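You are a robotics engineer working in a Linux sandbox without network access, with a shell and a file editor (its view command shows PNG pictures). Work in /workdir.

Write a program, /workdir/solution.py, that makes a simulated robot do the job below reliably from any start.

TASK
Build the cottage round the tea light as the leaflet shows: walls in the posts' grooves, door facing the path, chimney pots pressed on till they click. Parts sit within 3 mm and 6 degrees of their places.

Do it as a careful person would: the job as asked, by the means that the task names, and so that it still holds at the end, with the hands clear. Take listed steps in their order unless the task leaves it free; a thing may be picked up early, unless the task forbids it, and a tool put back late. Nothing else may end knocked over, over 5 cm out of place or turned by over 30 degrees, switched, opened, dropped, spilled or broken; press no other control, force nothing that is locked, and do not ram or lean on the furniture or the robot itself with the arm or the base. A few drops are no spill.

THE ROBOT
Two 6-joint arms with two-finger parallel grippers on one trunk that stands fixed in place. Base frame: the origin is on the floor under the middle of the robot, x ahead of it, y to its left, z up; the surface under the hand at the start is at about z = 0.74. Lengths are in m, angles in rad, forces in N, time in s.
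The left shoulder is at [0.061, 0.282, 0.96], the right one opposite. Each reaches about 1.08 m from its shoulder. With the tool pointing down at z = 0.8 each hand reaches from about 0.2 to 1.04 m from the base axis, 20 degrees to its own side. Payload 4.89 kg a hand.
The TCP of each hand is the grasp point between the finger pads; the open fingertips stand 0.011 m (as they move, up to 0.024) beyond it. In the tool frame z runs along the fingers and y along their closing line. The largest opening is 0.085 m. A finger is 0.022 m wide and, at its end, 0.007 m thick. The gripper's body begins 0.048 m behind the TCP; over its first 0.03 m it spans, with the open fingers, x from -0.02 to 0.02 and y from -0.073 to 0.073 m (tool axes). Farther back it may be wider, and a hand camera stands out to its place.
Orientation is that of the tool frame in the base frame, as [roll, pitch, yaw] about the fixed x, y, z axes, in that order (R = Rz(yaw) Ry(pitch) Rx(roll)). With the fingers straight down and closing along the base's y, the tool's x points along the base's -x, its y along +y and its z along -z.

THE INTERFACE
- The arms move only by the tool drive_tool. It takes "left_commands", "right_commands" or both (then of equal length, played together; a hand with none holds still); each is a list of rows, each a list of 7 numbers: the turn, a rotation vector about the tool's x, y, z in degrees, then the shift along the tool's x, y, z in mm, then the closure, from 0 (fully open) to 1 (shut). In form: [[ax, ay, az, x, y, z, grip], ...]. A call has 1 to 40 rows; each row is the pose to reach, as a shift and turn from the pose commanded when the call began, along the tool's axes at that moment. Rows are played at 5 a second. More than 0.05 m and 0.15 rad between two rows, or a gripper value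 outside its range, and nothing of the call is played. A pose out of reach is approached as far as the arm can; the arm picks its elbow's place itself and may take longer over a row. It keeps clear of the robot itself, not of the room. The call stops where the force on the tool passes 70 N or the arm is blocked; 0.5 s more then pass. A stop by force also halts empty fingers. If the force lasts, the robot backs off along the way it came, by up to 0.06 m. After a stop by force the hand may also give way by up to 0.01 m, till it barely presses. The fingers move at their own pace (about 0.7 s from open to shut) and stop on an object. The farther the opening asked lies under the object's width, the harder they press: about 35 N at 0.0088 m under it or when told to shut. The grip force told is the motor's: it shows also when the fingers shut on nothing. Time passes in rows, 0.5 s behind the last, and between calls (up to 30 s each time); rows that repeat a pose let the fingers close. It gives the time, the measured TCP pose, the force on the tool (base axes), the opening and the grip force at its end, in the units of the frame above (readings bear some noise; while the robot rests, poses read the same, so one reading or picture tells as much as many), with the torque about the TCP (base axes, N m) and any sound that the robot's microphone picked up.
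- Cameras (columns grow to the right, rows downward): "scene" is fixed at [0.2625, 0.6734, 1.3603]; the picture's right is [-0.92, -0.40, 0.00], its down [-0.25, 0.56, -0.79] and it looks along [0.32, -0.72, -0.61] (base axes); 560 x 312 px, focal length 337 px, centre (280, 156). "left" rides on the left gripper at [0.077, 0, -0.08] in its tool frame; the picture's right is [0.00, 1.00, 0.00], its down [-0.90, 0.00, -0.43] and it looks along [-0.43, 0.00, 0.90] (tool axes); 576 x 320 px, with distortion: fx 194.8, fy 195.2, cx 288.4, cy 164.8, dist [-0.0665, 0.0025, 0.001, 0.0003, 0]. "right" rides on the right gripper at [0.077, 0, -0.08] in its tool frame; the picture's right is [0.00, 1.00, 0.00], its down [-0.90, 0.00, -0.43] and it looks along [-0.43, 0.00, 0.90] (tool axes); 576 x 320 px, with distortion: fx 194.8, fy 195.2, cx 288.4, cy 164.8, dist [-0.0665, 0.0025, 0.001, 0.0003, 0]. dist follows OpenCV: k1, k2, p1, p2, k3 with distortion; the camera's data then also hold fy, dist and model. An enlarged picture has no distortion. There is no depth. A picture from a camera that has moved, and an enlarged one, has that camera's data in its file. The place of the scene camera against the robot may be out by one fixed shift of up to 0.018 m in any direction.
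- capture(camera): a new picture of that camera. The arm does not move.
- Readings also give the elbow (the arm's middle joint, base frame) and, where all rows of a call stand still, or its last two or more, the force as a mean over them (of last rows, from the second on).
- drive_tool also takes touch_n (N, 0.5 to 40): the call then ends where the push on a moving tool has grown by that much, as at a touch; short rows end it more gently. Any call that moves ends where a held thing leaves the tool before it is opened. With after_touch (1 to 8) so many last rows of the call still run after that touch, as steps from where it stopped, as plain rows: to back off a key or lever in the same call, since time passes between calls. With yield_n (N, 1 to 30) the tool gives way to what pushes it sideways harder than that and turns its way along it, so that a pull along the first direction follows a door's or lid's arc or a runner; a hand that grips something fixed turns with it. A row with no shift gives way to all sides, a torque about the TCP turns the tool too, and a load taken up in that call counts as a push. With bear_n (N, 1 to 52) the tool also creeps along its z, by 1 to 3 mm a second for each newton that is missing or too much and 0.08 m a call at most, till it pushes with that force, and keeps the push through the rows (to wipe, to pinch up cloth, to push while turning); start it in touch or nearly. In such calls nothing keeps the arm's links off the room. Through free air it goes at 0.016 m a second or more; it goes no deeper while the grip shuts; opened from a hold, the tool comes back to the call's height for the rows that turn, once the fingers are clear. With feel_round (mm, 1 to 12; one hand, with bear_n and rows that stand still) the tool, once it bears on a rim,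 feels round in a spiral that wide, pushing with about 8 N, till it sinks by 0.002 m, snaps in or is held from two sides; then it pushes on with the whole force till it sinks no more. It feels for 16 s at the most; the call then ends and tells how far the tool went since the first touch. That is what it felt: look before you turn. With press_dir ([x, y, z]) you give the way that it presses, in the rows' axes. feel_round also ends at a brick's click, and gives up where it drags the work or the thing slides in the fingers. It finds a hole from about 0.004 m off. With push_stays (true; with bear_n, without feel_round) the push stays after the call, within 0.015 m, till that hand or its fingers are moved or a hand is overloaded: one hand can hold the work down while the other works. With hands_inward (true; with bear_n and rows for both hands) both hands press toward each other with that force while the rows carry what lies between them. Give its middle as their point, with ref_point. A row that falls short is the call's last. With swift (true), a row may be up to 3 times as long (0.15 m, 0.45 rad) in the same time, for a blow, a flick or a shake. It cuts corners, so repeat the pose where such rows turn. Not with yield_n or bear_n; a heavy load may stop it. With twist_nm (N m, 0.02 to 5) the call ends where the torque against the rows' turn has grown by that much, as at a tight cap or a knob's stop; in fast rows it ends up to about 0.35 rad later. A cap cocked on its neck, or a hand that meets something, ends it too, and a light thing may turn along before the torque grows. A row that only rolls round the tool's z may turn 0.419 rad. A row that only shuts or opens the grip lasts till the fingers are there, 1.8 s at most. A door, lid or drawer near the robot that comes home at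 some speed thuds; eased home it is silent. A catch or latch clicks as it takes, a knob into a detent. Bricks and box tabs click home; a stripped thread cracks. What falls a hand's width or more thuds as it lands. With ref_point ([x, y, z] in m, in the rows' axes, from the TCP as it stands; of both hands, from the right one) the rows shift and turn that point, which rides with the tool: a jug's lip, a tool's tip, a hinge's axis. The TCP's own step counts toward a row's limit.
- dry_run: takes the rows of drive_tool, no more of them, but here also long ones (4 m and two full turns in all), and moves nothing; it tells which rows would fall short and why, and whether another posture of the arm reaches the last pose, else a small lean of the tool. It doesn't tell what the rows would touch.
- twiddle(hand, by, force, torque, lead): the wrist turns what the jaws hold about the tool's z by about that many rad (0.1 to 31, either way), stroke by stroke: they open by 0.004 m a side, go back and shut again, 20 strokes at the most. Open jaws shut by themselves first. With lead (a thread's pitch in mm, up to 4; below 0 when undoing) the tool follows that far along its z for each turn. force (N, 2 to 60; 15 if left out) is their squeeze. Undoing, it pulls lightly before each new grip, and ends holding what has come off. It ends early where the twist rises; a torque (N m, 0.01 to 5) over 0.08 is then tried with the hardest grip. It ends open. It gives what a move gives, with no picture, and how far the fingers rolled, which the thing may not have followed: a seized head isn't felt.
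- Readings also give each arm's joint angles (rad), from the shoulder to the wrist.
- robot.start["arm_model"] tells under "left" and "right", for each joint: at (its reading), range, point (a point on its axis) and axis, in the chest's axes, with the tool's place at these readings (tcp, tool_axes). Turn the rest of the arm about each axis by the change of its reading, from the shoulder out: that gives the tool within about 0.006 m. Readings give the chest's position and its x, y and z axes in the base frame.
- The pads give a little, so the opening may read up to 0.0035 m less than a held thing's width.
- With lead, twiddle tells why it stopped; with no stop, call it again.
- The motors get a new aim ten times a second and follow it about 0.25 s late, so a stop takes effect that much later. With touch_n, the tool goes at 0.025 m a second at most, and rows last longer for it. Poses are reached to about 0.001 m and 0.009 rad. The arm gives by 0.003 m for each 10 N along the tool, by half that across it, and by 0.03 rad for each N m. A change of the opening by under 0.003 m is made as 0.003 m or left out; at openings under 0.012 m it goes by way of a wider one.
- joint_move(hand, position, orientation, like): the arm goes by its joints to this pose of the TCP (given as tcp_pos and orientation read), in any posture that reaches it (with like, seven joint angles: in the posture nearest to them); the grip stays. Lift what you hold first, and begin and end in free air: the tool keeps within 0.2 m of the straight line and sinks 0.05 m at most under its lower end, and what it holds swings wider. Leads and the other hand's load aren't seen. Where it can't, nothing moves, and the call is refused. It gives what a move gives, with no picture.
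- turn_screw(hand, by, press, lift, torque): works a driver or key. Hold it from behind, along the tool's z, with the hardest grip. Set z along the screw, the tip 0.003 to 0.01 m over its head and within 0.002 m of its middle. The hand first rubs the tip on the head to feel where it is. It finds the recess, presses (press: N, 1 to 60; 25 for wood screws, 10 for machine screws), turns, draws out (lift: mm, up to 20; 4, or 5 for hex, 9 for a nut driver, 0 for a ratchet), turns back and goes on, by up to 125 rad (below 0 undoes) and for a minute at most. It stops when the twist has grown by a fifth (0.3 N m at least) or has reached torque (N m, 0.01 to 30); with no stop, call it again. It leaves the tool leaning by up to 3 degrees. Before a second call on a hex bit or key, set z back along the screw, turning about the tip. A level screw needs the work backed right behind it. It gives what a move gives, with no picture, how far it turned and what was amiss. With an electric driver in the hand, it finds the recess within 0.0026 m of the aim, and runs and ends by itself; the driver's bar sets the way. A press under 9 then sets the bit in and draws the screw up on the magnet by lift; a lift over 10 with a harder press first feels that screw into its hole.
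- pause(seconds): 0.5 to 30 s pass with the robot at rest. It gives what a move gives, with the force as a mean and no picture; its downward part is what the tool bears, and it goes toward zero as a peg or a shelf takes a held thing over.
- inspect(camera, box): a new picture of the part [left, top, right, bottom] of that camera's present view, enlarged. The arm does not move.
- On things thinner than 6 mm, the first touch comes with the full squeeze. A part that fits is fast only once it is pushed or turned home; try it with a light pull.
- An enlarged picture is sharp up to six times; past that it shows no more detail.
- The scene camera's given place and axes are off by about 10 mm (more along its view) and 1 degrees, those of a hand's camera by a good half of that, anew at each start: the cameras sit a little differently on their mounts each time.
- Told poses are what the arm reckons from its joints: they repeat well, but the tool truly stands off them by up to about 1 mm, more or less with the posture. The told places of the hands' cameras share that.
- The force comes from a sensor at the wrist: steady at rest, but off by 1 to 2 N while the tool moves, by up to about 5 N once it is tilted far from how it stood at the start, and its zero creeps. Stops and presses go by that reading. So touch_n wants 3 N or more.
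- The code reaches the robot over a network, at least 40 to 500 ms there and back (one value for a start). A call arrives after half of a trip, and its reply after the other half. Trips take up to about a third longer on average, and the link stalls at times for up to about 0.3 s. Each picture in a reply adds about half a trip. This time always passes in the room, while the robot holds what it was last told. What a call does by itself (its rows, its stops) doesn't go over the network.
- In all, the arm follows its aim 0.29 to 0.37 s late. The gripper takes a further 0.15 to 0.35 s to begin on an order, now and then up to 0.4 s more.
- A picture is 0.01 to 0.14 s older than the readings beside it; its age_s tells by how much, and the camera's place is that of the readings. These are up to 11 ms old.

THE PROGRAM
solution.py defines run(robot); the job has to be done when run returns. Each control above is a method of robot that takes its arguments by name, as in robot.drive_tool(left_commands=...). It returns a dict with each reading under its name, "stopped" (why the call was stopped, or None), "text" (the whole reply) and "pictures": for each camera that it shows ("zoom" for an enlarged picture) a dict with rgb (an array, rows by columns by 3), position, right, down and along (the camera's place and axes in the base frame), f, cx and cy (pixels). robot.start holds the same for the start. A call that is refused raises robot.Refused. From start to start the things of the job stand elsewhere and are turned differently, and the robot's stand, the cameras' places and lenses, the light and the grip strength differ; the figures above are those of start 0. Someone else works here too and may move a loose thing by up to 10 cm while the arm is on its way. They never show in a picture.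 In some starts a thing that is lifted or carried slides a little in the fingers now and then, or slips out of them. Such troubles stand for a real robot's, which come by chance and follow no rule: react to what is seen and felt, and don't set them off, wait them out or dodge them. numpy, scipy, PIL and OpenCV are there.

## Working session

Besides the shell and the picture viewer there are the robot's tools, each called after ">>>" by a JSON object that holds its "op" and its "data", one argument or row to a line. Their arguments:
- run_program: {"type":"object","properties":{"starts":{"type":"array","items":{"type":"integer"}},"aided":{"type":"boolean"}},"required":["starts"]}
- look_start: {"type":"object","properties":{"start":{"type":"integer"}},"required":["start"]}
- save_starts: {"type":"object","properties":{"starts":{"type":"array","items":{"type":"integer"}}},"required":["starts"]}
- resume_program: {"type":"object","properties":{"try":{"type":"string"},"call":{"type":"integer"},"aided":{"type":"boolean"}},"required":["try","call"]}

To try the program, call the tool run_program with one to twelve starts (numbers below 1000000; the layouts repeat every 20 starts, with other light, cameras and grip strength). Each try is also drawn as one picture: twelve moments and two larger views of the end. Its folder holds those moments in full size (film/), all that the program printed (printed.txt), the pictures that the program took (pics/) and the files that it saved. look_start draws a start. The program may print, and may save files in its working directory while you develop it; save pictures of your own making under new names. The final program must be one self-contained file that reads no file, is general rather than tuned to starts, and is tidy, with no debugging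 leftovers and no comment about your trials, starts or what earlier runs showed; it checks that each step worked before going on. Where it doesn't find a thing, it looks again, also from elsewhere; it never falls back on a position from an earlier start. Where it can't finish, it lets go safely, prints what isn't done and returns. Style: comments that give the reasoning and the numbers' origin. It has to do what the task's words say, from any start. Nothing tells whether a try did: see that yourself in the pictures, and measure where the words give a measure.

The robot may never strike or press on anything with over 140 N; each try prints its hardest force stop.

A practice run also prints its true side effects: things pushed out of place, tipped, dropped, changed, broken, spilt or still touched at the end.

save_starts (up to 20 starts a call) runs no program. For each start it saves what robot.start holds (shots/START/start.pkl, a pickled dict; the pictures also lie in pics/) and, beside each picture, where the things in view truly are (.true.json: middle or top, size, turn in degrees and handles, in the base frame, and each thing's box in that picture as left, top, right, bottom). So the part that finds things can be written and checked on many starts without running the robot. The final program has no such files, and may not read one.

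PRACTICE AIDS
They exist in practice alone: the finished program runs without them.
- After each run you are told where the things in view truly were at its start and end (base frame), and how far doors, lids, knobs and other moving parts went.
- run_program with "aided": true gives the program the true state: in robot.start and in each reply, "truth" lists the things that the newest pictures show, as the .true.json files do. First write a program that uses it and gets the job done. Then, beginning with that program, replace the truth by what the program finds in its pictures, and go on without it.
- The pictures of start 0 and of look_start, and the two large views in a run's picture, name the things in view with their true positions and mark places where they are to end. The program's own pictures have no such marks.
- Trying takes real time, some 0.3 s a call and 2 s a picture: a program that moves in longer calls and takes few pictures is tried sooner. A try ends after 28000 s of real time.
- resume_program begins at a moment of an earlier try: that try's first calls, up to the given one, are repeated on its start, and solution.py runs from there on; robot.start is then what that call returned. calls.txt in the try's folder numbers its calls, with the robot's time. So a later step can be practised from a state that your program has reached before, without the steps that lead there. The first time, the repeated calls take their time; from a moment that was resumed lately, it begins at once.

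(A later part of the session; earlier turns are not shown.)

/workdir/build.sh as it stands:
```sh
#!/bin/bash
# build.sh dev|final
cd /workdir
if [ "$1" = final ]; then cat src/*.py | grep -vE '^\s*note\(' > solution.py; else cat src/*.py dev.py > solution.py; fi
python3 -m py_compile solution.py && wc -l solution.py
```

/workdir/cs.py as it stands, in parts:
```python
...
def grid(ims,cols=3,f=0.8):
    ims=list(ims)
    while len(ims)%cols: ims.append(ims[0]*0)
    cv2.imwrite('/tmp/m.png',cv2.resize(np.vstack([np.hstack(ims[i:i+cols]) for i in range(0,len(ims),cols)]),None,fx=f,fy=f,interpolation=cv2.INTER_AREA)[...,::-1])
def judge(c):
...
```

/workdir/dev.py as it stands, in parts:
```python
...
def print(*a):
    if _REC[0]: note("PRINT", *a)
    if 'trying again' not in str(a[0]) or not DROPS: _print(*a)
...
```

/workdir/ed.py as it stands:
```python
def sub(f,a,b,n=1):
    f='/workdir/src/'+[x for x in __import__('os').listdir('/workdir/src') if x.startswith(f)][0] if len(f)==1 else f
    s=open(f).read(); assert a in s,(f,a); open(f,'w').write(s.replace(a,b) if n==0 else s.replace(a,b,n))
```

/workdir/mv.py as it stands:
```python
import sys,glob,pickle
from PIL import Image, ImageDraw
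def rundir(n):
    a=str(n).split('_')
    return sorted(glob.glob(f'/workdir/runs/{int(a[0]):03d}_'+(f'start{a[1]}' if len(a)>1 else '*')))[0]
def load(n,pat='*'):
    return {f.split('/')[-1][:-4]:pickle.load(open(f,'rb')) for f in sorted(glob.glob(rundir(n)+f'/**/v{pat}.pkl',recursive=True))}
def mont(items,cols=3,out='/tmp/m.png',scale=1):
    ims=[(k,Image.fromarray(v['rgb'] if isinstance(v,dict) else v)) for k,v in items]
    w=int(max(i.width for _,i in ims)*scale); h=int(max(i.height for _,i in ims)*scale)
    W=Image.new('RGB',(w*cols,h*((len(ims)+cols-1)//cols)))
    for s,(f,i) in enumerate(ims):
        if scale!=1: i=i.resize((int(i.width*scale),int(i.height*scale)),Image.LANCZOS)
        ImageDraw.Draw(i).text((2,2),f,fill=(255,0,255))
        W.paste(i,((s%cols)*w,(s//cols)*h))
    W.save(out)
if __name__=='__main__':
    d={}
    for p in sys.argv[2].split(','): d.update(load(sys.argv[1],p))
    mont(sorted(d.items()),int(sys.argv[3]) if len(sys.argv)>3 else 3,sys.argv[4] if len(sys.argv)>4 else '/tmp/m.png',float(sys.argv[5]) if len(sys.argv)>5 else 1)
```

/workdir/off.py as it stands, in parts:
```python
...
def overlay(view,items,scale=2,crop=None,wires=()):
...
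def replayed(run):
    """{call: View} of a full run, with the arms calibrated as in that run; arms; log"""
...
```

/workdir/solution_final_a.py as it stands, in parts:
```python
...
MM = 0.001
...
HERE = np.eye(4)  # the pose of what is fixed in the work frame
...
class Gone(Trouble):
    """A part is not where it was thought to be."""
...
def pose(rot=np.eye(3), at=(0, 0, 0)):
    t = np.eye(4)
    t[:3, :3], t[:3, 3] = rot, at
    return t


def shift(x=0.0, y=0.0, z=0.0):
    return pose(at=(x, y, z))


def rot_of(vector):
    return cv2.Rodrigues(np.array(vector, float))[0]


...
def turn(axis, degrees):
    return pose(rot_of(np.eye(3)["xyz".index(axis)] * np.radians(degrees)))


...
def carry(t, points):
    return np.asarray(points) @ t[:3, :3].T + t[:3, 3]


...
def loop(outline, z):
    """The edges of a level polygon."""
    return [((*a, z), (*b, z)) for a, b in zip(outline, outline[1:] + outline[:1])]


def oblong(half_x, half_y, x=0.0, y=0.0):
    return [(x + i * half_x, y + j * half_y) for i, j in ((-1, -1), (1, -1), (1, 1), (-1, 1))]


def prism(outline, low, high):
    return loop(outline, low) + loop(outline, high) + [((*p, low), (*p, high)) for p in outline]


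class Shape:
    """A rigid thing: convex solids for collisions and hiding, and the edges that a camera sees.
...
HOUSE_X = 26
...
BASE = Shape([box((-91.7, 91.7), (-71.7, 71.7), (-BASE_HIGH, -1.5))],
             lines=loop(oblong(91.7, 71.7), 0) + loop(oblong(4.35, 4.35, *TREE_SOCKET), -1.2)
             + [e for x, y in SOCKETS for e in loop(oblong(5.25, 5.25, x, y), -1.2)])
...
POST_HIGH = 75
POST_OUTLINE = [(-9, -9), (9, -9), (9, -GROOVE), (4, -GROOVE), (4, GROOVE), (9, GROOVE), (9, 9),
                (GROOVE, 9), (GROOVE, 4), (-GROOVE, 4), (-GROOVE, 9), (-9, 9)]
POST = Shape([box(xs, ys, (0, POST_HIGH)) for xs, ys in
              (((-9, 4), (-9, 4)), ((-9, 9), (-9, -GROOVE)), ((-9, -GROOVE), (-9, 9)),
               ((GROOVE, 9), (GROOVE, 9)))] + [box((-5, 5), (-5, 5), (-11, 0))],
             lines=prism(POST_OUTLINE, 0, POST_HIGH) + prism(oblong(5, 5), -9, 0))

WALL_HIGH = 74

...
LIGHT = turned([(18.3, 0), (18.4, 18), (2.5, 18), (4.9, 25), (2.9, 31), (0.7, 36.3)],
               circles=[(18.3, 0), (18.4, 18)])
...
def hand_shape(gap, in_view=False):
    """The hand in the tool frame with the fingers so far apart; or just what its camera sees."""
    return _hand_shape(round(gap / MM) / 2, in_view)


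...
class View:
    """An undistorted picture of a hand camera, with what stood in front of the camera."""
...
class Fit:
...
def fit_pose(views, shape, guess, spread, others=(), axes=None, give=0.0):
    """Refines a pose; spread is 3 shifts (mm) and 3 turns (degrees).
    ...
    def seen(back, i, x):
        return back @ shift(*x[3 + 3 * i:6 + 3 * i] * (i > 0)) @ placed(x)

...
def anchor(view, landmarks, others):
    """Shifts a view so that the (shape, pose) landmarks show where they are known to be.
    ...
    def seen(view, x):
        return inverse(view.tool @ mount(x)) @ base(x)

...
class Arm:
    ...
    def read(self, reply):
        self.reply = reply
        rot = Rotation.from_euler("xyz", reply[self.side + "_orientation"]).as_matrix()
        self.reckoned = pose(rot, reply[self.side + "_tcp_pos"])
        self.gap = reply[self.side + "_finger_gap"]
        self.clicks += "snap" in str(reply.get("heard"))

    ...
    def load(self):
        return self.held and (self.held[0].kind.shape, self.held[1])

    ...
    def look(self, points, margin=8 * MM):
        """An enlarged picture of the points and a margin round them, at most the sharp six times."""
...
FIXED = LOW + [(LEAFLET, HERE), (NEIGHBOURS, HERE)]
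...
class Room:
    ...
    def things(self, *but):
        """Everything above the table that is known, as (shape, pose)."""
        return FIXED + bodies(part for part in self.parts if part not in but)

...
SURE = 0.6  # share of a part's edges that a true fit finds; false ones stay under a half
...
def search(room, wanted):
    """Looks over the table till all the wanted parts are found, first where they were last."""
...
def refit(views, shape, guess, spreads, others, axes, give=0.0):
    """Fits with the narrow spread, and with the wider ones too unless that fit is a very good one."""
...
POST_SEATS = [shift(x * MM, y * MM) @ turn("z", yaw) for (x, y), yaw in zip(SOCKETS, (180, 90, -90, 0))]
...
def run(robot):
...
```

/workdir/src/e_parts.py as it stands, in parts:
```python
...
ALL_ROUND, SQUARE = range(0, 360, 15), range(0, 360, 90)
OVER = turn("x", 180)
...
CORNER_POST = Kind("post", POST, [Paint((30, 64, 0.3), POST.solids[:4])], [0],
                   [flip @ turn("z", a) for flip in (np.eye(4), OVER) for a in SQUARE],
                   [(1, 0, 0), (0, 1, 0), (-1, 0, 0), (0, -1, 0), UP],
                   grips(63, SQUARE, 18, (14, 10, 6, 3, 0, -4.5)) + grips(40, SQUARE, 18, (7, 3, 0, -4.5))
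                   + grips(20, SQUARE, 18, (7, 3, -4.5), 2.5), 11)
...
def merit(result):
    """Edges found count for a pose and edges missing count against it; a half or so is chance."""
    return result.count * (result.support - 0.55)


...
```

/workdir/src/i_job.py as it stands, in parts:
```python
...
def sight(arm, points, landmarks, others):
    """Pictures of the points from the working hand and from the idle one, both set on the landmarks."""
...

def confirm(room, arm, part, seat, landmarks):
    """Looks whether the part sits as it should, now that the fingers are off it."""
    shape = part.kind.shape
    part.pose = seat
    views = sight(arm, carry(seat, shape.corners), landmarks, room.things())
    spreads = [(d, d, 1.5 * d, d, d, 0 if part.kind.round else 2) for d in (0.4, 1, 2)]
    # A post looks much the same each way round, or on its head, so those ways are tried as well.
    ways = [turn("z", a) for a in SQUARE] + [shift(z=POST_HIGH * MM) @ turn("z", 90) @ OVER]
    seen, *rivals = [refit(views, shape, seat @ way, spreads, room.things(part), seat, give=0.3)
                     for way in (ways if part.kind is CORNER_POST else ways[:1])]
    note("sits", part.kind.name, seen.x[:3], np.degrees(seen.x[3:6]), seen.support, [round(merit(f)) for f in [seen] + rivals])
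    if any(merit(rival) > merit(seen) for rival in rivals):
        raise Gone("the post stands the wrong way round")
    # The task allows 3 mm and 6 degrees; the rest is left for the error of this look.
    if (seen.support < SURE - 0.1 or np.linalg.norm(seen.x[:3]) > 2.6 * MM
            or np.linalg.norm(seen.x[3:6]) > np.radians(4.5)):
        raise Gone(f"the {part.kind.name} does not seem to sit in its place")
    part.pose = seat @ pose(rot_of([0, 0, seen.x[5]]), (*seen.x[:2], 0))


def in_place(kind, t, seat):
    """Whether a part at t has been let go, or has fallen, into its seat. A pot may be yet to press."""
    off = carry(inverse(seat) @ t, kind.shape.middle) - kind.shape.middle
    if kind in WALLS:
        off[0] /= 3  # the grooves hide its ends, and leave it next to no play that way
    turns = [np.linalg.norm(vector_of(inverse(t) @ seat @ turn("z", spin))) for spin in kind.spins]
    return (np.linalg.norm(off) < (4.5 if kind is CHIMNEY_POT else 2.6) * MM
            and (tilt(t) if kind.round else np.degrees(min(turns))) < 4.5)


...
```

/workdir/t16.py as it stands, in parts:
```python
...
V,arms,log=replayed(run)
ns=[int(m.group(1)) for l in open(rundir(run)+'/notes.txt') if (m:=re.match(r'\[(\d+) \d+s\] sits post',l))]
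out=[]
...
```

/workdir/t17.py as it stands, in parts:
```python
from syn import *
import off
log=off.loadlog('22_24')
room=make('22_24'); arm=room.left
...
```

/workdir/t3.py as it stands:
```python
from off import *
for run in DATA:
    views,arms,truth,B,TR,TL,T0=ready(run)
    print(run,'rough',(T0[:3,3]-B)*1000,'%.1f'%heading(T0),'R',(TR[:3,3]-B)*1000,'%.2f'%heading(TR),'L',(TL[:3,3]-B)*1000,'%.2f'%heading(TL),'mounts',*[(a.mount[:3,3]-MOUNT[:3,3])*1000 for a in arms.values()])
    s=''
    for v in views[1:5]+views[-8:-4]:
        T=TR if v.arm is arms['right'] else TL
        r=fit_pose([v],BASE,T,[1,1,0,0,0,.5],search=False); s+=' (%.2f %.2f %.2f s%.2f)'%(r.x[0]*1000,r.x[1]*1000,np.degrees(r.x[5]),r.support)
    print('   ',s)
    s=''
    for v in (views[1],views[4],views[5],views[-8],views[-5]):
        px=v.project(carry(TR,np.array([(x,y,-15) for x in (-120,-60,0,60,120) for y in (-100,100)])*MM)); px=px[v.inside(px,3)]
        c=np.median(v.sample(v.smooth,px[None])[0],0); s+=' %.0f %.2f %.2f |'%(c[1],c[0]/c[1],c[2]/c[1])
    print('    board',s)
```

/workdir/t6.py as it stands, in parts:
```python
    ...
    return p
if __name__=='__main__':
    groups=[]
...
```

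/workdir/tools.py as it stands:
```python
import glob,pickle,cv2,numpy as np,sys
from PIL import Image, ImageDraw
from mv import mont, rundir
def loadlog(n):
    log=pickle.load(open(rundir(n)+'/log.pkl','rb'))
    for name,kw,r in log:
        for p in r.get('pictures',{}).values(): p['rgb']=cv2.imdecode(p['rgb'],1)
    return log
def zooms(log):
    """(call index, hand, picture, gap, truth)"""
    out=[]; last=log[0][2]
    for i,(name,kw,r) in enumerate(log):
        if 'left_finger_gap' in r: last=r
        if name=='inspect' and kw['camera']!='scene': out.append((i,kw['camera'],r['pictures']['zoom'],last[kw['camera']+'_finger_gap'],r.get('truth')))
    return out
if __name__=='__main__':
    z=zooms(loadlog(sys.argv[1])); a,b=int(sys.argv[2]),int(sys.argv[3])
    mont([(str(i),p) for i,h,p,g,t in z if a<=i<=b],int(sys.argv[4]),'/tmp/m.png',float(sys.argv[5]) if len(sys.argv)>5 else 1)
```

>>> {"op": "run_program", "data": {
  "starts": [505,509]
}}

```text
start 505: the program ran to its end; ended at 540 s after 353 calls; force stops 0; side effects: none; picture: runs/026_start505/film.png
truly, at the start (base frame, m): battery tea light middle [0.552, -0.152, 0.765], turned -3.0 degrees; grooved corner post middle [0.63, -0.13, 0.796], turned -90.0 degrees; grooved corner post middle [0.688, -0.13, 0.796], turned 0.0 degrees; grooved corner post middle [0.746, -0.13, 0.796], turned -180.0 degrees; grooved corner post middle [0.804, -0.13, 0.796], turned -90.0 degrees; plain wall middle [0.765, 0.168, 0.788], turned -90.0 degrees; window wall middle [0.61, 0.168, 0.788], turned -90.0 degrees; window wall middle [0.83, 0.168, 0.788], turned -90.0 degrees; door wall middle [0.685, 0.168, 0.788], turned -90.0 degrees; cottage roof middle [0.679, 0.314, 0.787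], turned -107.0 degrees; fir tree middle [0.788, -0.179, 0.786], turned -82.0 degrees; chimney pot middle [0.733, -0.363, 0.762], turned -163.0 degrees; chimney pot middle [0.648, -0.252, 0.762], turned 33.0 degrees; red plug middle [0.596, -0.519, 0.747], turned -1.0 degrees; blue plug middle [0.656, -0.529, 0.747], turned -1.0 degrees; cottage base middle [0.72, 0.01, 0.761], turned -90.0 degrees
truly, at the end (base frame, m): battery tea light middle [0.746, 0.01, 0.784], turned 11.0 degrees; grooved corner post middle [0.707, -0.036, 0.799], turned 0.0 degrees; grooved corner post middle [0.707, 0.056, 0.799], turned -90.0 degrees; grooved corner post middle [0.783, -0.036, 0.799], turned 90.0 degrees; grooved corner post middle [0.783, 0.056, 0.799], turned 180.0 degrees; plain wall middle [0.783, 0.01, 0.803], turned -90.0 degrees; window wall middle [0.745, -0.035, 0.803], turned 0.0 degrees; window wall middle [0.745, 0.056, 0.803], turned 0.0 degrees; door wall middle [0.707, 0.01, 0.803], turned -90.0 degrees; cottage roof middle [0.745, 0.01, 0.871], turned -90.0 degrees; fir tree middle [0.651, -0.035, 0.791], turned -85.0 degrees; chimney pot middle [0.701, 0.01, 0.909], turned -145.0 degrees; chimney pot middle [0.789, 0.01, 0.909], turned 35.0 degrees; cottage base middle [0.719, 0.01, 0.761], turned -90.0 degrees; cottage project board middle [0.72, 0.01, 0.751], turned -90.0 degrees; red plug middle [0.596, -0.519, 0.747], turned -1.0 degrees
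The cottage is built.
calls 353 t 540 cpu 54

start 509: the program ran to its end; ended at 616 s after 361 calls; force stops 0; side effects: none; picture: runs/026_start509/film.png
truly, at the start (base frame, m): battery tea light middle [0.824, -0.391, 0.769], turned -70.0 degrees; grooved corner post middle [0.63, -0.23, 0.796], turned -90.0 degrees; grooved corner post middle [0.688, -0.23, 0.796], turned 0.0 degrees; grooved corner post middle [0.746, -0.23, 0.796], turned -180.0 degrees; grooved corner post middle [0.804, -0.23, 0.796], turned -90.0 degrees; plain wall middle [0.765, 0.068, 0.788], turned -90.0 degrees; window wall middle [0.61, 0.068, 0.788], turned -90.0 degrees; window wall middle [0.83, 0.068, 0.788], turned -90.0 degrees; door wall middle [0.685, 0.068, 0.788], turned -90.0 degrees; cottage roof middle [0.651, 0.238, 0.787], turned 36.0 degrees; fir tree middle [0.575, -0.184, 0.786], turned 138.0 degrees; chimney pot middle [0.54, -0.244, 0.749], turned -91.0 degrees; chimney pot middle [0.685, -0.424, 0.762], turned -145.0 degrees; cottage base middle [0.72, -0.09, 0.761], turned -90.0 degrees; cottage project board middle [0.72, -0.09, 0.751], turned -90.0 degrees; red plug middle [0.596, -0.619, 0.747], turned -1.0 degrees
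truly, at the end (base frame, m): battery tea light middle [0.746, -0.09, 0.784], turned -63.0 degrees; grooved corner post middle [0.708, -0.136, 0.799], turned 0.0 degrees; grooved corner post middle [0.708, -0.044, 0.799], turned -90.0 degrees; grooved corner post middle [0.784, -0.136, 0.799], turned 89.0 degrees; grooved corner post middle [0.784, -0.044, 0.799], turned 180.0 degrees; plain wall middle [0.784, -0.09, 0.803], turned -90.0 degrees; window wall middle [0.746, -0.135, 0.803], turned 0.0 degrees; window wall middle [0.747, -0.044, 0.803], turned 0.0 degrees; door wall middle [0.708, -0.089, 0.803], turned -90.0 degrees; cottage roof middle [0.746, -0.09, 0.871], turned 90.0 degrees; fir tree middle [0.651, -0.136, 0.791], turned 136.0 degrees; chimney pot middle [0.79, -0.09, 0.909], turned 170.0 degrees; chimney pot middle [0.702, -0.09, 0.909], turned -148.0 degrees; cottage base middle [0.72, -0.09, 0.761], turned -90.0 degrees; cottage project board middle [0.72, -0.09, 0.751], turned -90.0 degrees; folded blue t-shirt middle [0.68, 0.451, 0.771], turned -89.0 degrees
The cottage is built.
calls 361 t 615 cpu 63
```

```bash
cd /workdir; grep -h "sits post" runs/026_*/notes.txt | cut -c1-130; for s in 505 509; do echo $s; awk '{printf "%s%s ", ($4=="inspect"?"I":"."), ($4=="inspect"?$1:"")}' runs/025_start$s/calls.txt | tr -d ' ' | cut -c150-520; echo; done; ls runs/025_start505/pics | grep png | head -70 | tr '\n' ' '; cat runs/025_start505/pics/$(ls runs/025_start505/pics | grep zoom.json | head -1)
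```

```text
[96 169s] sits post [-0.3, 0.15, -0.29]m [-0.07, 0.08, 0.13] 0.83 [175, 94, 13, 94, 128]
[118 200s] sits post [0.41, -0.26, -0.22]m [-0.07, -0.04, 0.03] 0.78 [147, 121, 60, 85, 111]
[140 231s] sits post [-0.06, -0.13, -0.54]m [-0.01, 0.07, -0.32] 0.87 [112, 26, -130, -52, 69]
[162 261s] sits post [-0.17, 0.75, -0.16]m [0.1, -0.04, 0.84] 0.81 [124, 66, -33, 27, 84]
[106 219s] sits post [-0.41, -0.01, -0.39]m [0.1, 0.09, -0.55] 0.84 [179, 93, 23, 109, 132]
[128 253s] sits post [0.05, -0.44, -0.14]m [-0.1, 0.07, -0.38] 0.80 [170, 135, 62, 97, 129]
[150 285s] sits post [0.4, 0.34, -0.31]m [-0.01, -0.09, -0.38] 0.88 [115, 34, -115, -34, 69]
[171 316s] sits post [0.0, 0.67, 0.02]m [-0.01, 0.02, -0.39] 0.85 [140, 85, -60, -4, 93]
505
88I89........I98I99..I102.....I108I109..........I120I121..I124I125.I127.I129.I131..I134.....I140I141........I150I151..I154.....I160I161..........I172I173...I177..I180.....I186I187.......I195I196.I198..I201.....I207I208..........I219I220.I222.I224..I227.....I233I234........I243I244.I246.I248..I251.....I257I258..........I269I270..I273.....I279I280.........I290I291....I29

509
I87.....I93I94..........I105I106..I109.....I115I116..........I127I128..I131I132.I134.I136.I138..I141.....I147I148.........I158I159..I162.....I168I169..........I180I181...I185..I188.....I194I195.......I203I204..........I215I216.I218..I221.....I227I228..........I239I240.I242..I245.....I251I252.......I260I261.I263..I266.....I272I273..........I284I285..I288.....I294I295...

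000_left.png 000_right.png 000_scene.png 004_zoom.png 008_zoom.png 010_zoom.png 013_zoom.png 015_zoom.png 018_zoom.png 020_zoom.png 024_zoom.png 027_zoom.png 029_zoom.png 032_zoom.png 034_zoom.png 036_zoom.png 039_zoom.png 041_zoom.png 044_zoom.png 046_zoom.png 049_zoom.png 051_zoom.png 054_zoom.png 057_zoom.png 059_zoom.png 062_zoom.png 066_zoom.png 069_zoom.png 071_zoom.png 078_zoom.png 086_zoom.png 087_zoom.png 098_zoom.png 099_zoom.png 103_zoom.png 110_zoom.png 111_zoom.png 121_zoom.png 122_zoom.png 125_zoom.png 132_zoom.png 133_zoom.png 146_zoom.png 147_zoom.png 150_zoom.png 151_zoom.png 153_zoom.png 156_zoom.png 158_zoom.png 162_zoom.png 168_zoom.png 169_zoom.png 179_zoom.png 180_zoom.png 184_zoom.png 191_zoom.png 192_zoom.png 203_zoom.png 205_zoom.png 209_zoom.png 212_zoom.png 219_zoom.png 220_zoom.png 229_zoom.png 230_zoom.png 232_zoom.png 235_zoom.png 242_zoom.png 243_zoom.png 255_zoom.png {"position": [0.5424, -0.1196, 1.1984], "right": [-0.0013, 1.0, 0.001], "down": [0.9025, 0.0008, 0.4307], "along": [0.4307, 0.0014, -0.9025], "f": 131.4, "cx": 291.5, "cy": 169.8, "age_s": 0.023}
```

```bash
cd /workdir; ls runs/025_start509/pics | grep png | sed -n 35,60p | tr '\n' ' '; cat > /tmp/t.py <<'E'
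import sys,json; sys.path.insert(0,'/workdir')
from off import *
from PIL import Image
def note(*a): pass
def pic(d,n):
    p=json.load(open(f'{d}/pics/{n:03d}_zoom.json')); p['rgb']=np.array(Image.open(f'{d}/pics/{n:03d}_zoom.png').convert('RGB')); return p
def go(start,a,b,k,gap=0.028):
    views,arms,log=replayed(f'26_{start}')
    d=f'/workdir/runs/025_start{start}'
    vs=[View(pic(d,a),arms['right'],gap),View(pic(d,b),arms['left'],0.085)]
    vs[1].rival=[(hand_shape(gap),vs[0].tool)]; vs[0].rival=[(hand_shape(0.085),vs[1].tool)]
    seat=POST_SEATS[k]
    others=FIXED+[(POST,t) for t in POST_SEATS[:k]]+[(LIGHT,shift(HOUSE_X*MM))]
    for v in vs: anchor(v,[(BASE,HERE)],others+[(POST,seat)]); print(v.mend[:3,3]*1000)
    spreads = [(d, d, 1.5 * d, d, d, 2) for d in (0.4, 1, 2)]
    ways = [turn("z", a) for a in SQUARE] + [shift(z=POST_HIGH * MM) @ turn("z", 90) @ OVER]
    fs=[]
    for w in ways:
        for sp in spreads:
            f=fit_pose(vs,POST,seat@w,sp,others,seat,0.3); print('   ',sp[0],round(f.support,2),f.count,round(merit(f)),f.x[:3]*1000,np.degrees(f.x[3:6]),f.x[6:]*1000)
        fs.append(refit(vs,POST,seat@w,spreads,others,seat,give=0.3))
    print([round(merit(f)) for f in fs])
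    return np.hstack([overlay(v,[(POST,fs[0].pose)],1) for v in vs])
if __name__=='__main__':
    ims=[go(505,146,147,1)]
    cv2.imwrite('/tmp/m.png',np.vstack(ims)[...,::-1])
E
python3 /tmp/t.py
```

```text
105_zoom.png 106_zoom.png 110_zoom.png 117_zoom.png 118_zoom.png 130_zoom.png 131_zoom.png 134_zoom.png 141_zoom.png 142_zoom.png 154_zoom.png 155_zoom.png 159_zoom.png 160_zoom.png 162_zoom.png 164_zoom.png 166_zoom.png 170_zoom.png 176_zoom.png 177_zoom.png 188_zoom.png 189_zoom.png 193_zoom.png 199_zoom.png 200_zoom.png 212_zoom.png [0.307 0.421 0.066]
[-0.36  -0.606  0.682]
    0.4 0.8 689 170 [ 0.323 -0.396 -0.253] [-0.088 -0.005  0.402] [-0.178 -0.873  0.415]
    1 0.8 689 171 [ 0.325 -0.447 -0.304] [-0.105 -0.004  0.388] [-0.196 -0.91   0.453]
    2 0.8 689 171 [ 0.328 -0.459 -0.32 ] [-0.104 -0.005  0.389] [-0.198 -0.925  0.469]
    0.4 0.82 684 184 [ 0.334 -0.395 -0.254] [-0.086 -0.021  0.39 ] [-0.18  -0.743  0.439]
    1 0.82 684 184 [ 0.336 -0.44  -0.297] [-0.102 -0.022  0.381] [-0.194 -0.77   0.462]
    2 0.82 684 184 [ 0.337 -0.459 -0.298] [-0.115 -0.023  0.374] [-0.205 -0.776  0.46 ]
    0.4 0.79 469 113 [ 0.338 -0.47  -0.222] [-0.147 -0.033  0.46 ] [-0.217 -0.706  0.384]
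    1 0.79 469 113 [ 0.343 -0.553 -0.255] [-0.196 -0.037  0.448] [-0.255 -0.735  0.396]
    2 0.79 469 114 [ 0.341 -0.561 -0.243] [-0.21  -0.036  0.457] [-0.255 -0.73   0.396]
    0.4 0.76 474 101 [ 0.317 -0.419 -0.187] [-0.127 -0.009  0.471] [-0.25  -0.816  0.396]
    1 0.76 474 102 [ 0.323 -0.489 -0.226] [-0.161 -0.012  0.463] [-0.274 -0.851  0.419]
    2 0.77 474 102 [ 0.322 -0.493 -0.227] [-0.164 -0.012  0.465] [-0.274 -0.85   0.42 ]
    0.4 0.73 735 132 [ 0.327 -0.399 -0.26 ] [-0.06  -0.011  0.388] [-0.188 -0.889  0.438]
    1 0.73 735 133 [ 0.33  -0.436 -0.305] [-0.068 -0.011  0.385] [-0.2   -0.919  0.462]
    2 0.73 735 134 [ 0.33  -0.43  -0.314] [-0.058 -0.01   0.39 ] [-0.19  -0.929  0.485]
[170, 184, 113, 101, 132]
```

View /tmp/m.png

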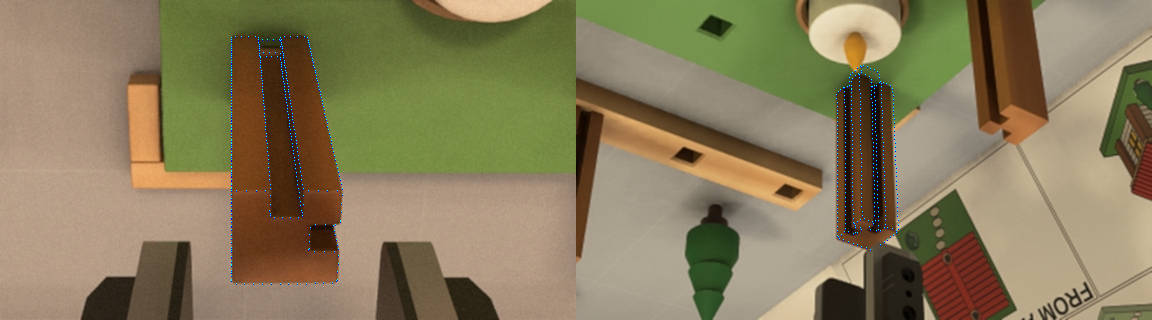

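```bash
cd /workdir; cat > /tmp/t2.py <<'E'
import sys,json,re; sys.path.insert(0,'/workdir'); sys.path.insert(0,'/tmp')
from off import *
from t import pic
from multiprocessing import Pool
def note(*a): pass
ways = [turn("z", a) for a in SQUARE] + [shift(z=POST_HIGH * MM) @ turn("z", 90) @ OVER]
spreads = [(d, d, 1.5 * d, d, d, 2) for d in (0.4, 1, 2)]
def score(vs,k):
    vs[1].rival=[(hand_shape(vs[0].gap),vs[0].tool)]; vs[0].rival=[(hand_shape(0.085),vs[1].tool)]
    seat=POST_SEATS[k]
    others=FIXED+[(POST,t) for t in POST_SEATS[:k]]+[(LIGHT,shift(HOUSE_X*MM))]
    for v in vs: anchor(v,[(BASE,HERE)],others+[(POST,seat)])
    out=[]
    for use in (vs,vs[:1],vs[1:]):
        m=[merit(refit(use,POST,seat@w,spreads,others,seat,give=0.3)) for w in ways]
        out.append([round(m[0]-x) for x in m[1:]])
    return out
def one(run):
    if run[0]=='x':
        _,start,a,b=run.split('_'); views,arms,log=replayed(f'26_{start}'); d=f'/workdir/runs/025_start{start}'
        return [(run,1,score([View(pic(d,int(a)),arms['right'],0.028),View(pic(d,int(b)),arms['left'],0.085)],1))]
    views,arms,log=replayed(run); from mv import rundir
    calls=[int(m) for m in re.findall(r'\[(\d+) \d+s\] sits post',open(rundir(run)+'/notes.txt').read())][:4]
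    return [(run,k,score([views[c-1],views[c]],k)) for k,c in enumerate(calls)]
runs=['x_505_146_147','x_509_154_155','26_505','26_509']+[f'24_{s}' for s in (112,114,115,116,117,118,119,120,121,122,123,124)]
with Pool(4) as p: res=sum(p.map(one,runs),[])
for r in res[:2]: print(r)
for k in range(4):
    a=np.array([r[2] for r in res if r[1]==k])
    print(k,'min',a.min(0).tolist(),'mean',a.mean(0).round().astype(int).tolist())
E
time python3 /tmp/t2.py
```

```text
('x_505_146_147', 1, [[-14, 56, 69, 38], [-26, 12, 37, 25], [10, 39, 23, 2]])
('x_509_154_155', 1, [[-22, 73, 67, 31], [-26, 19, 44, 28], [16, 48, 28, 9]])
0 min [[81, 154, 36, 37], [28, 31, -34, 22], [36, 74, 30, 13]] mean [[101, 175, 72, 42], [48, 61, 11, 26], [53, 99, 47, 16]]
1 min [[-22, 56, 38, 31], [-26, 12, 6, 19], [8, 31, 18, 0]] mean [[22, 96, 71, 36], [9, 48, 38, 26], [14, 45, 29, 8]]
2 min [[68, 174, 114, 16], [13, 89, 77, 24], [32, 68, 18, -3]] mean [[78, 213, 137, 39], [16, 112, 96, 27], [48, 87, 27, 8]]
3 min [[51, 149, 94, 38], [14, 83, 70, 23], [21, 40, 13, 4]] mean [[55, 174, 120, 42], [15, 108, 93, 26], [33, 62, 28, 13]]
real	2m54.076s
user	5m35.259s
sys	0m8.505s
```

```bash
cd /workdir; python3 - <<'E'
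s=open('/tmp/t2.py').read()
a=s.index('    out=[]'); b=s.index('def one')
s=s[:a]+'''    seen=refit(vs,POST,seat,spreads,others,seat,give=0.3)
    TOP=Shape(POST.solids,lines=loop(POST_OUTLINE,POST_HIGH))
    out=[]
    for use in (vs,vs[:1]):
        fs=[fit_pose(use,TOP,seen.pose@w,[0.4,0.4,0.4,0,0,1],others,give=0.3) for w in ways[:4]]
        out.append([round(100*fs[0].support)]+[round(100*(fs[0].support-f.support)) for f in fs[1:]])
    return out
'''+s[b:]
open('/tmp/t3.py','w').write(s)
E
time python3 /tmp/t3.py
```

```text
('x_505_146_147', 1, [[86, 17, 33, 16], [93, 16, 34, 18]])
('x_509_154_155', 1, [[92, 17, 35, 18], [95, 18, 38, 20]])
0 min [[84, 15, 29, 13], [90, 17, 31, 12]] mean [[89, 17, 32, 16], [92, 18, 34, 15]]
1 min [[86, 15, 30, 12], [91, 14, 30, 13]] mean [[89, 16, 33, 17], [93, 16, 35, 18]]
2 min [[79, 15, 26, 13], [85, 13, 24, 11]] mean [[84, 18, 32, 15], [88, 16, 31, 15]]
3 min [[81, 14, 29, 14], [78, 13, 28, 12]] mean [[84, 15, 31, 15], [84, 16, 30, 14]]
real	0m22.375s
user	0m40.090s
sys	0m3.532s
```

```bash
cd /workdir; grep -hE "\] post <.*> \[" runs/02[0-6]_*/notes.txt | python3 -c "
import sys,re
m=[]
for l in sys.stdin:
    v=sorted(eval(re.search(r'> (\[.*?\])',l).group(1))); m.append((v[-1]-v[-2],v[-1]))
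print(len(m),sorted(m)[:15], sorted(m)[len(m)//2])"
python3 - <<'E'
from ed import sub
sub('b','''             lines=prism(POST_OUTLINE, 0, POST_HIGH) + prism(oblong(5, 5), -9, 0))
''','''             lines=prism(POST_OUTLINE, 0, POST_HIGH) + prism(oblong(5, 5), -9, 0))
POST_TOP = Shape(POST.solids, lines=loop(POST_OUTLINE, POST_HIGH))
''')
s=open('src/i_job.py').read()
a=s.index('def confirm('); b=s.index('def in_place(')
s=s[:a]+'''def wrong_way(views, seen, spreads, others):
    """Whether a post that has been fitted stands rather on its head, or with its grooves turned away."""
    # Its long edges look much the same each way round, so the turn is read from its top alone.
    tops = [fit_pose(views, POST_TOP, seen.pose @ turn("z", a), [0.4, 0.4, 0.4, 0, 0, 1], others, give=0.3)
            for a in SQUARE]
    upturned = seen.pose @ shift(z=POST_HIGH * MM) @ turn("z", 90) @ OVER
    on_head = refit(views, POST, upturned, spreads, others, seen.pose, give=0.3)
    note("ways", [round(100 * top.support) for top in tops], round(merit(seen)), round(merit(on_head)))
    return np.argmax([top.support for top in tops]) > 0 or merit(on_head) > merit(seen)


def confirm(room, arm, part, seat, landmarks):
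    """Looks whether the part sits as it should, now that the fingers are off it."""
    shape = part.kind.shape
    part.pose = seat
    views = sight(arm, carry(seat, shape.corners), landmarks, room.things())
    spreads = [(d, d, 1.5 * d, d, d, 0 if part.kind.round else 2) for d in (0.4, 1, 2)]
    seen = refit(views, shape, seat, spreads, room.things(part), seat, give=0.3)
    note("sits", part.kind.name, seen.x[:3], np.degrees(seen.x[3:6]), seen.support)
    # The task allows 3 mm and 6 degrees; the rest is left for the error of this look.
    if (seen.support < SURE - 0.1 or np.linalg.norm(seen.x[:3]) > 2.6 * MM
            or np.linalg.norm(seen.x[3:6]) > np.radians(4.5)):
        raise Gone(f"the {part.kind.name} does not seem to sit in its place")
    if part.kind is CORNER_POST and wrong_way(views, seen, spreads, room.things(part)):
        raise Gone("the post stands the wrong way round")
    part.pose = seat @ pose(rot_of([0, 0, seen.x[5]]), (*seen.x[:2], 0))


'''+s[b:]
open('src/i_job.py','w').write(s)
E
./build.sh final && python3 lint.py; grep -n "wrong way round\|upside\|sits post" runs/02[0-2]_*/notes.txt | grep -B1 "wrong way" | cut -c1-170
```

```text
212 [(14, 25), (15, 17), (15, 19), (15, 21), (15, 21), (15, 21), (15, 21), (15, 22), (15, 22), (15, 23), (15, 23), (15, 23), (15, 23), (15, 24), (15, 25)] (32, 50)
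2435 solution.py
unused global _
undefined set()
lengths Counter({105: 35, 110: 4})
triple blank 0
```

```bash
cd /workdir; for s in 24 54 56; do echo $s; grep -E "sits post|study post" runs/022_start$s/notes.txt | cut -c1-120; done; python3 - <<'E'
s=open('/tmp/t2.py').read()
a=s.index('    out=[]'); b=s.index('def one')
s=s[:a]+'''    out=[]
    for w in ways[:4]:
        seen=refit(vs,POST,seat@w,spreads,others,seat@w,give=0.3)
        out.append(int(wrong_way(vs,seen,spreads,others)))
    return out
'''+s[b:]
s=s.replace('def note(*a): pass','import off\noff.note=lambda *a:None')
s=s.replace("'mean',a.mean(0).round().astype(int).tolist()","'max',a.max(0).tolist()")
open('/tmp/t4.py','w').write(s)
E
time python3 /tmp/t4.py
```

```text
24
[116 261s] sits post [0.18, 0.63, -0.64]m [0.09, -0.18, -0.44] 0.85 [200, 108, 14, 106]
[135 297s] sits post [-0.18, -0.02, -0.15]m [0.12, 0.08, -0.39] 0.84 [198, 210, 124, 110]
[145 318s] study post <[63.1, -46.6, -0.2] yaw 90.5 tilt 0.0> 0.90 78 39.48
[167 359s] sits post [0.17, -0.82, 0.21]m [-0.22, 0.03, -0.04] 0.77 [77, 28, -103, -20]
[189 398s] sits post [-0.5, 0.32, -0.41]m [0.01, 0.1, 0.86] 0.83 [131, 77, -24, 29]
54
[142 251s] study post <[86.2, -13.6, 8.7] yaw -144.3 tilt 89.7> 0.85 156 1.58
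[145 264s] study post <[85.7, -13.9, 8.6] yaw -144.2 tilt 89.8> 0.80 203 26.70
[164 328s] study post <[-102.9, -351.4, -6.5] yaw -179.1 tilt 90.5> 0.81 143 22.32
[204 400s] sits post [0.04, 0.13, 0.65]m [0.14, 0.05, 0.27] 0.77 [138, 88, 23, 73]
[226 435s] sits post [-0.05, 0.04, -0.34]m [0.04, 0.02, -0.53] 0.77 [152, 122, 51, 80]
[244 467s] study post <[-32.9, -139.8, -2.9] yaw 0.5 tilt 0.4> 0.92 106 35.38
[263 502s] sits post [0.91, -0.38, -0.57]m [-0.02, -0.09, -0.05] 0.86 [113, -34, -86, 63]
[281 535s] study post <[-121.6, -164.5, -4.9] yaw 169.7 tilt 92.4> 0.57 9 17.97
[284 548s] study post <[-193.5, -168.8, -15.3] yaw 90.8 tilt 76.8> 0.71 101 11.75
[317 606s] sits post [0.34, -0.76, -0.57]m [-0.17, 0.14, -0.46] 0.76 [131, 98, 46, 82]
56
[95 184s] study post <[67.9, -81.6, -1.5] yaw -15.9 tilt 90.5> 0.53 -9 46.5m
[98 198s] study post <[47.3, -153.5, -2.6] yaw -78.5 tilt 88.1> 0.54 -8 7.40
[100 209s] study post <[48.4, -151.4, -2.8] yaw -15.7 tilt 90.1> 0.47 -48 3.91
[118 278s] study post <[73.4, -84.5, -4.4] yaw -13.1 tilt 90.2> 0.48 -33 0.79
[128 320s] study post <[61.8, -111.6, -1.3] yaw -15.8 tilt 90.0> 0.60 30 16.53
[131 336s] study post <[66.1, -102.1, -2.0] yaw 178.0 tilt 90.2> 0.59 37 14.68
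[134 353s] study post <[65.1, -101.8, -2.0] yaw -15.9 tilt 90.9> 0.57 21 0.52
[145 389s] study post <[73.2, -110.1, 60.3] yaw -102.7 tilt 160.3> 0.59 24 9.63
[147 396s] study post <[68.9, -90.2, -0.9] yaw -15.8 tilt 90.2> 0.54 -4 4.73
[149 405s] study post <[49.6, -164.6, 5.5] yaw -61.0 tilt 89.9> 0.59 44 8.96
[152 426s] study post <[49.4, -165.3, 5.3] yaw 164.3 tilt 89.7> 0.58 39 16.39
[161 468s] study post <[68.0, -97.9, -4.4] yaw -15.6 tilt 86.2> 0.66 65 inf
[163 475s] study post <[68.1, -98.5, 5.8] yaw -15.8 tilt 90.2> 0.74 149 44.38
[188 526s] sits post [0.31, -0.35, 0.41]m [0.21, -0.05, 0.39] 0.79 [163, 104, 10, 67]
[210 556s] sits post [0.42, -0.23, -0.18]m [0.1, 0.02, -0.5] 0.78 [161, 136, 50, 75]
[230 587s] sits post [0.2, 0.85, -0.35]m [-0.16, -0.02, 0.07] 0.84 [99, 22, -131, -51]
[252 618s] sits post [0.11, 0.6, 0.01]m [0.11, 0.17, -0.55] 0.77 [106, 54, -75, -23]
('x_505_146_147', 1, [0, 1, 1, 1])
('x_509_154_155', 1, [0, 1, 1, 1])
0 min [0, 1, 1, 1] max [0, 1, 1, 1]
1 min [0, 1, 1, 1] max [0, 1, 1, 1]
2 min [0, 1, 1, 1] max [0, 1, 1, 1]
3 min [0, 1, 1, 1] max [0, 1, 1, 1]
real	3m23.240s
user	6m33.842s
sys	0m7.328s
```

```bash
cd /workdir; cat > /tmp/t5.py <<'E'
import sys; sys.path.insert(0,'/workdir')
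import off
from off import *
off.note=lambda *a:print(*a)
spreads = [(d, d, 1.5 * d, d, d, 2) for d in (0.4, 1, 2)]
views,arms,log=replayed('22_54'); ims=[]
for k,c in enumerate((204,226,263,317)):
    vs=[views[c-1],views[c]]
    vs[1].rival=[(hand_shape(vs[0].gap),vs[0].tool)]; vs[0].rival=[(hand_shape(0.085),vs[1].tool)]
    seat=POST_SEATS[k]
    others=FIXED+[(POST,t) for t in POST_SEATS[:k]]+[(LIGHT,shift(HOUSE_X*MM))]
    for v in vs: anchor(v,[(BASE,HERE)],others+[(POST,seat)])
    seen=refit(vs,POST,seat,spreads,others,seat,give=0.3)
    print(c,seen.support,wrong_way(vs,seen,spreads,others))
    ims.append(np.hstack([overlay(v,[(POST,seen.pose)],1) for v in vs]))
cv2.imwrite('/tmp/m.png',np.vstack(ims[::3])[...,::-1])
E
python3 /tmp/t5.py
```

```text
ways [77, 66, 56, 67] 138 125
204 0.7724308028361402 False
ways [90, 73, 54, 73] 152 120
226 0.7729672013209848 False
ways [84, 68, 53, 69] 112 68
263 0.8615410283944767 False
ways [69, 62, 54, 60] 132 161
317 0.7593282800058432 True
```

View /tmp/m.png

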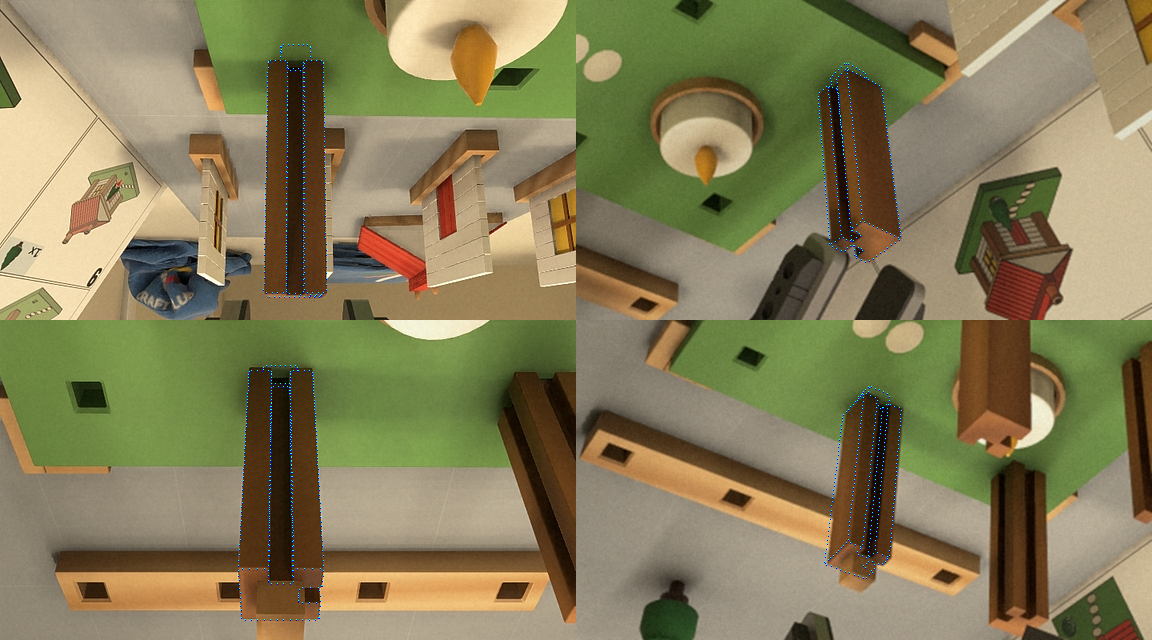

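```bash
cd /workdir; ./build.sh final && python3 lint.py; cp solution.py solution_final_b.py; cp -r src src_bak26; grep -c "note(" solution.py
```

```text
2435 solution.py
unused global _
undefined set()
lengths Counter({105: 35, 110: 4})
triple blank 0
0
```

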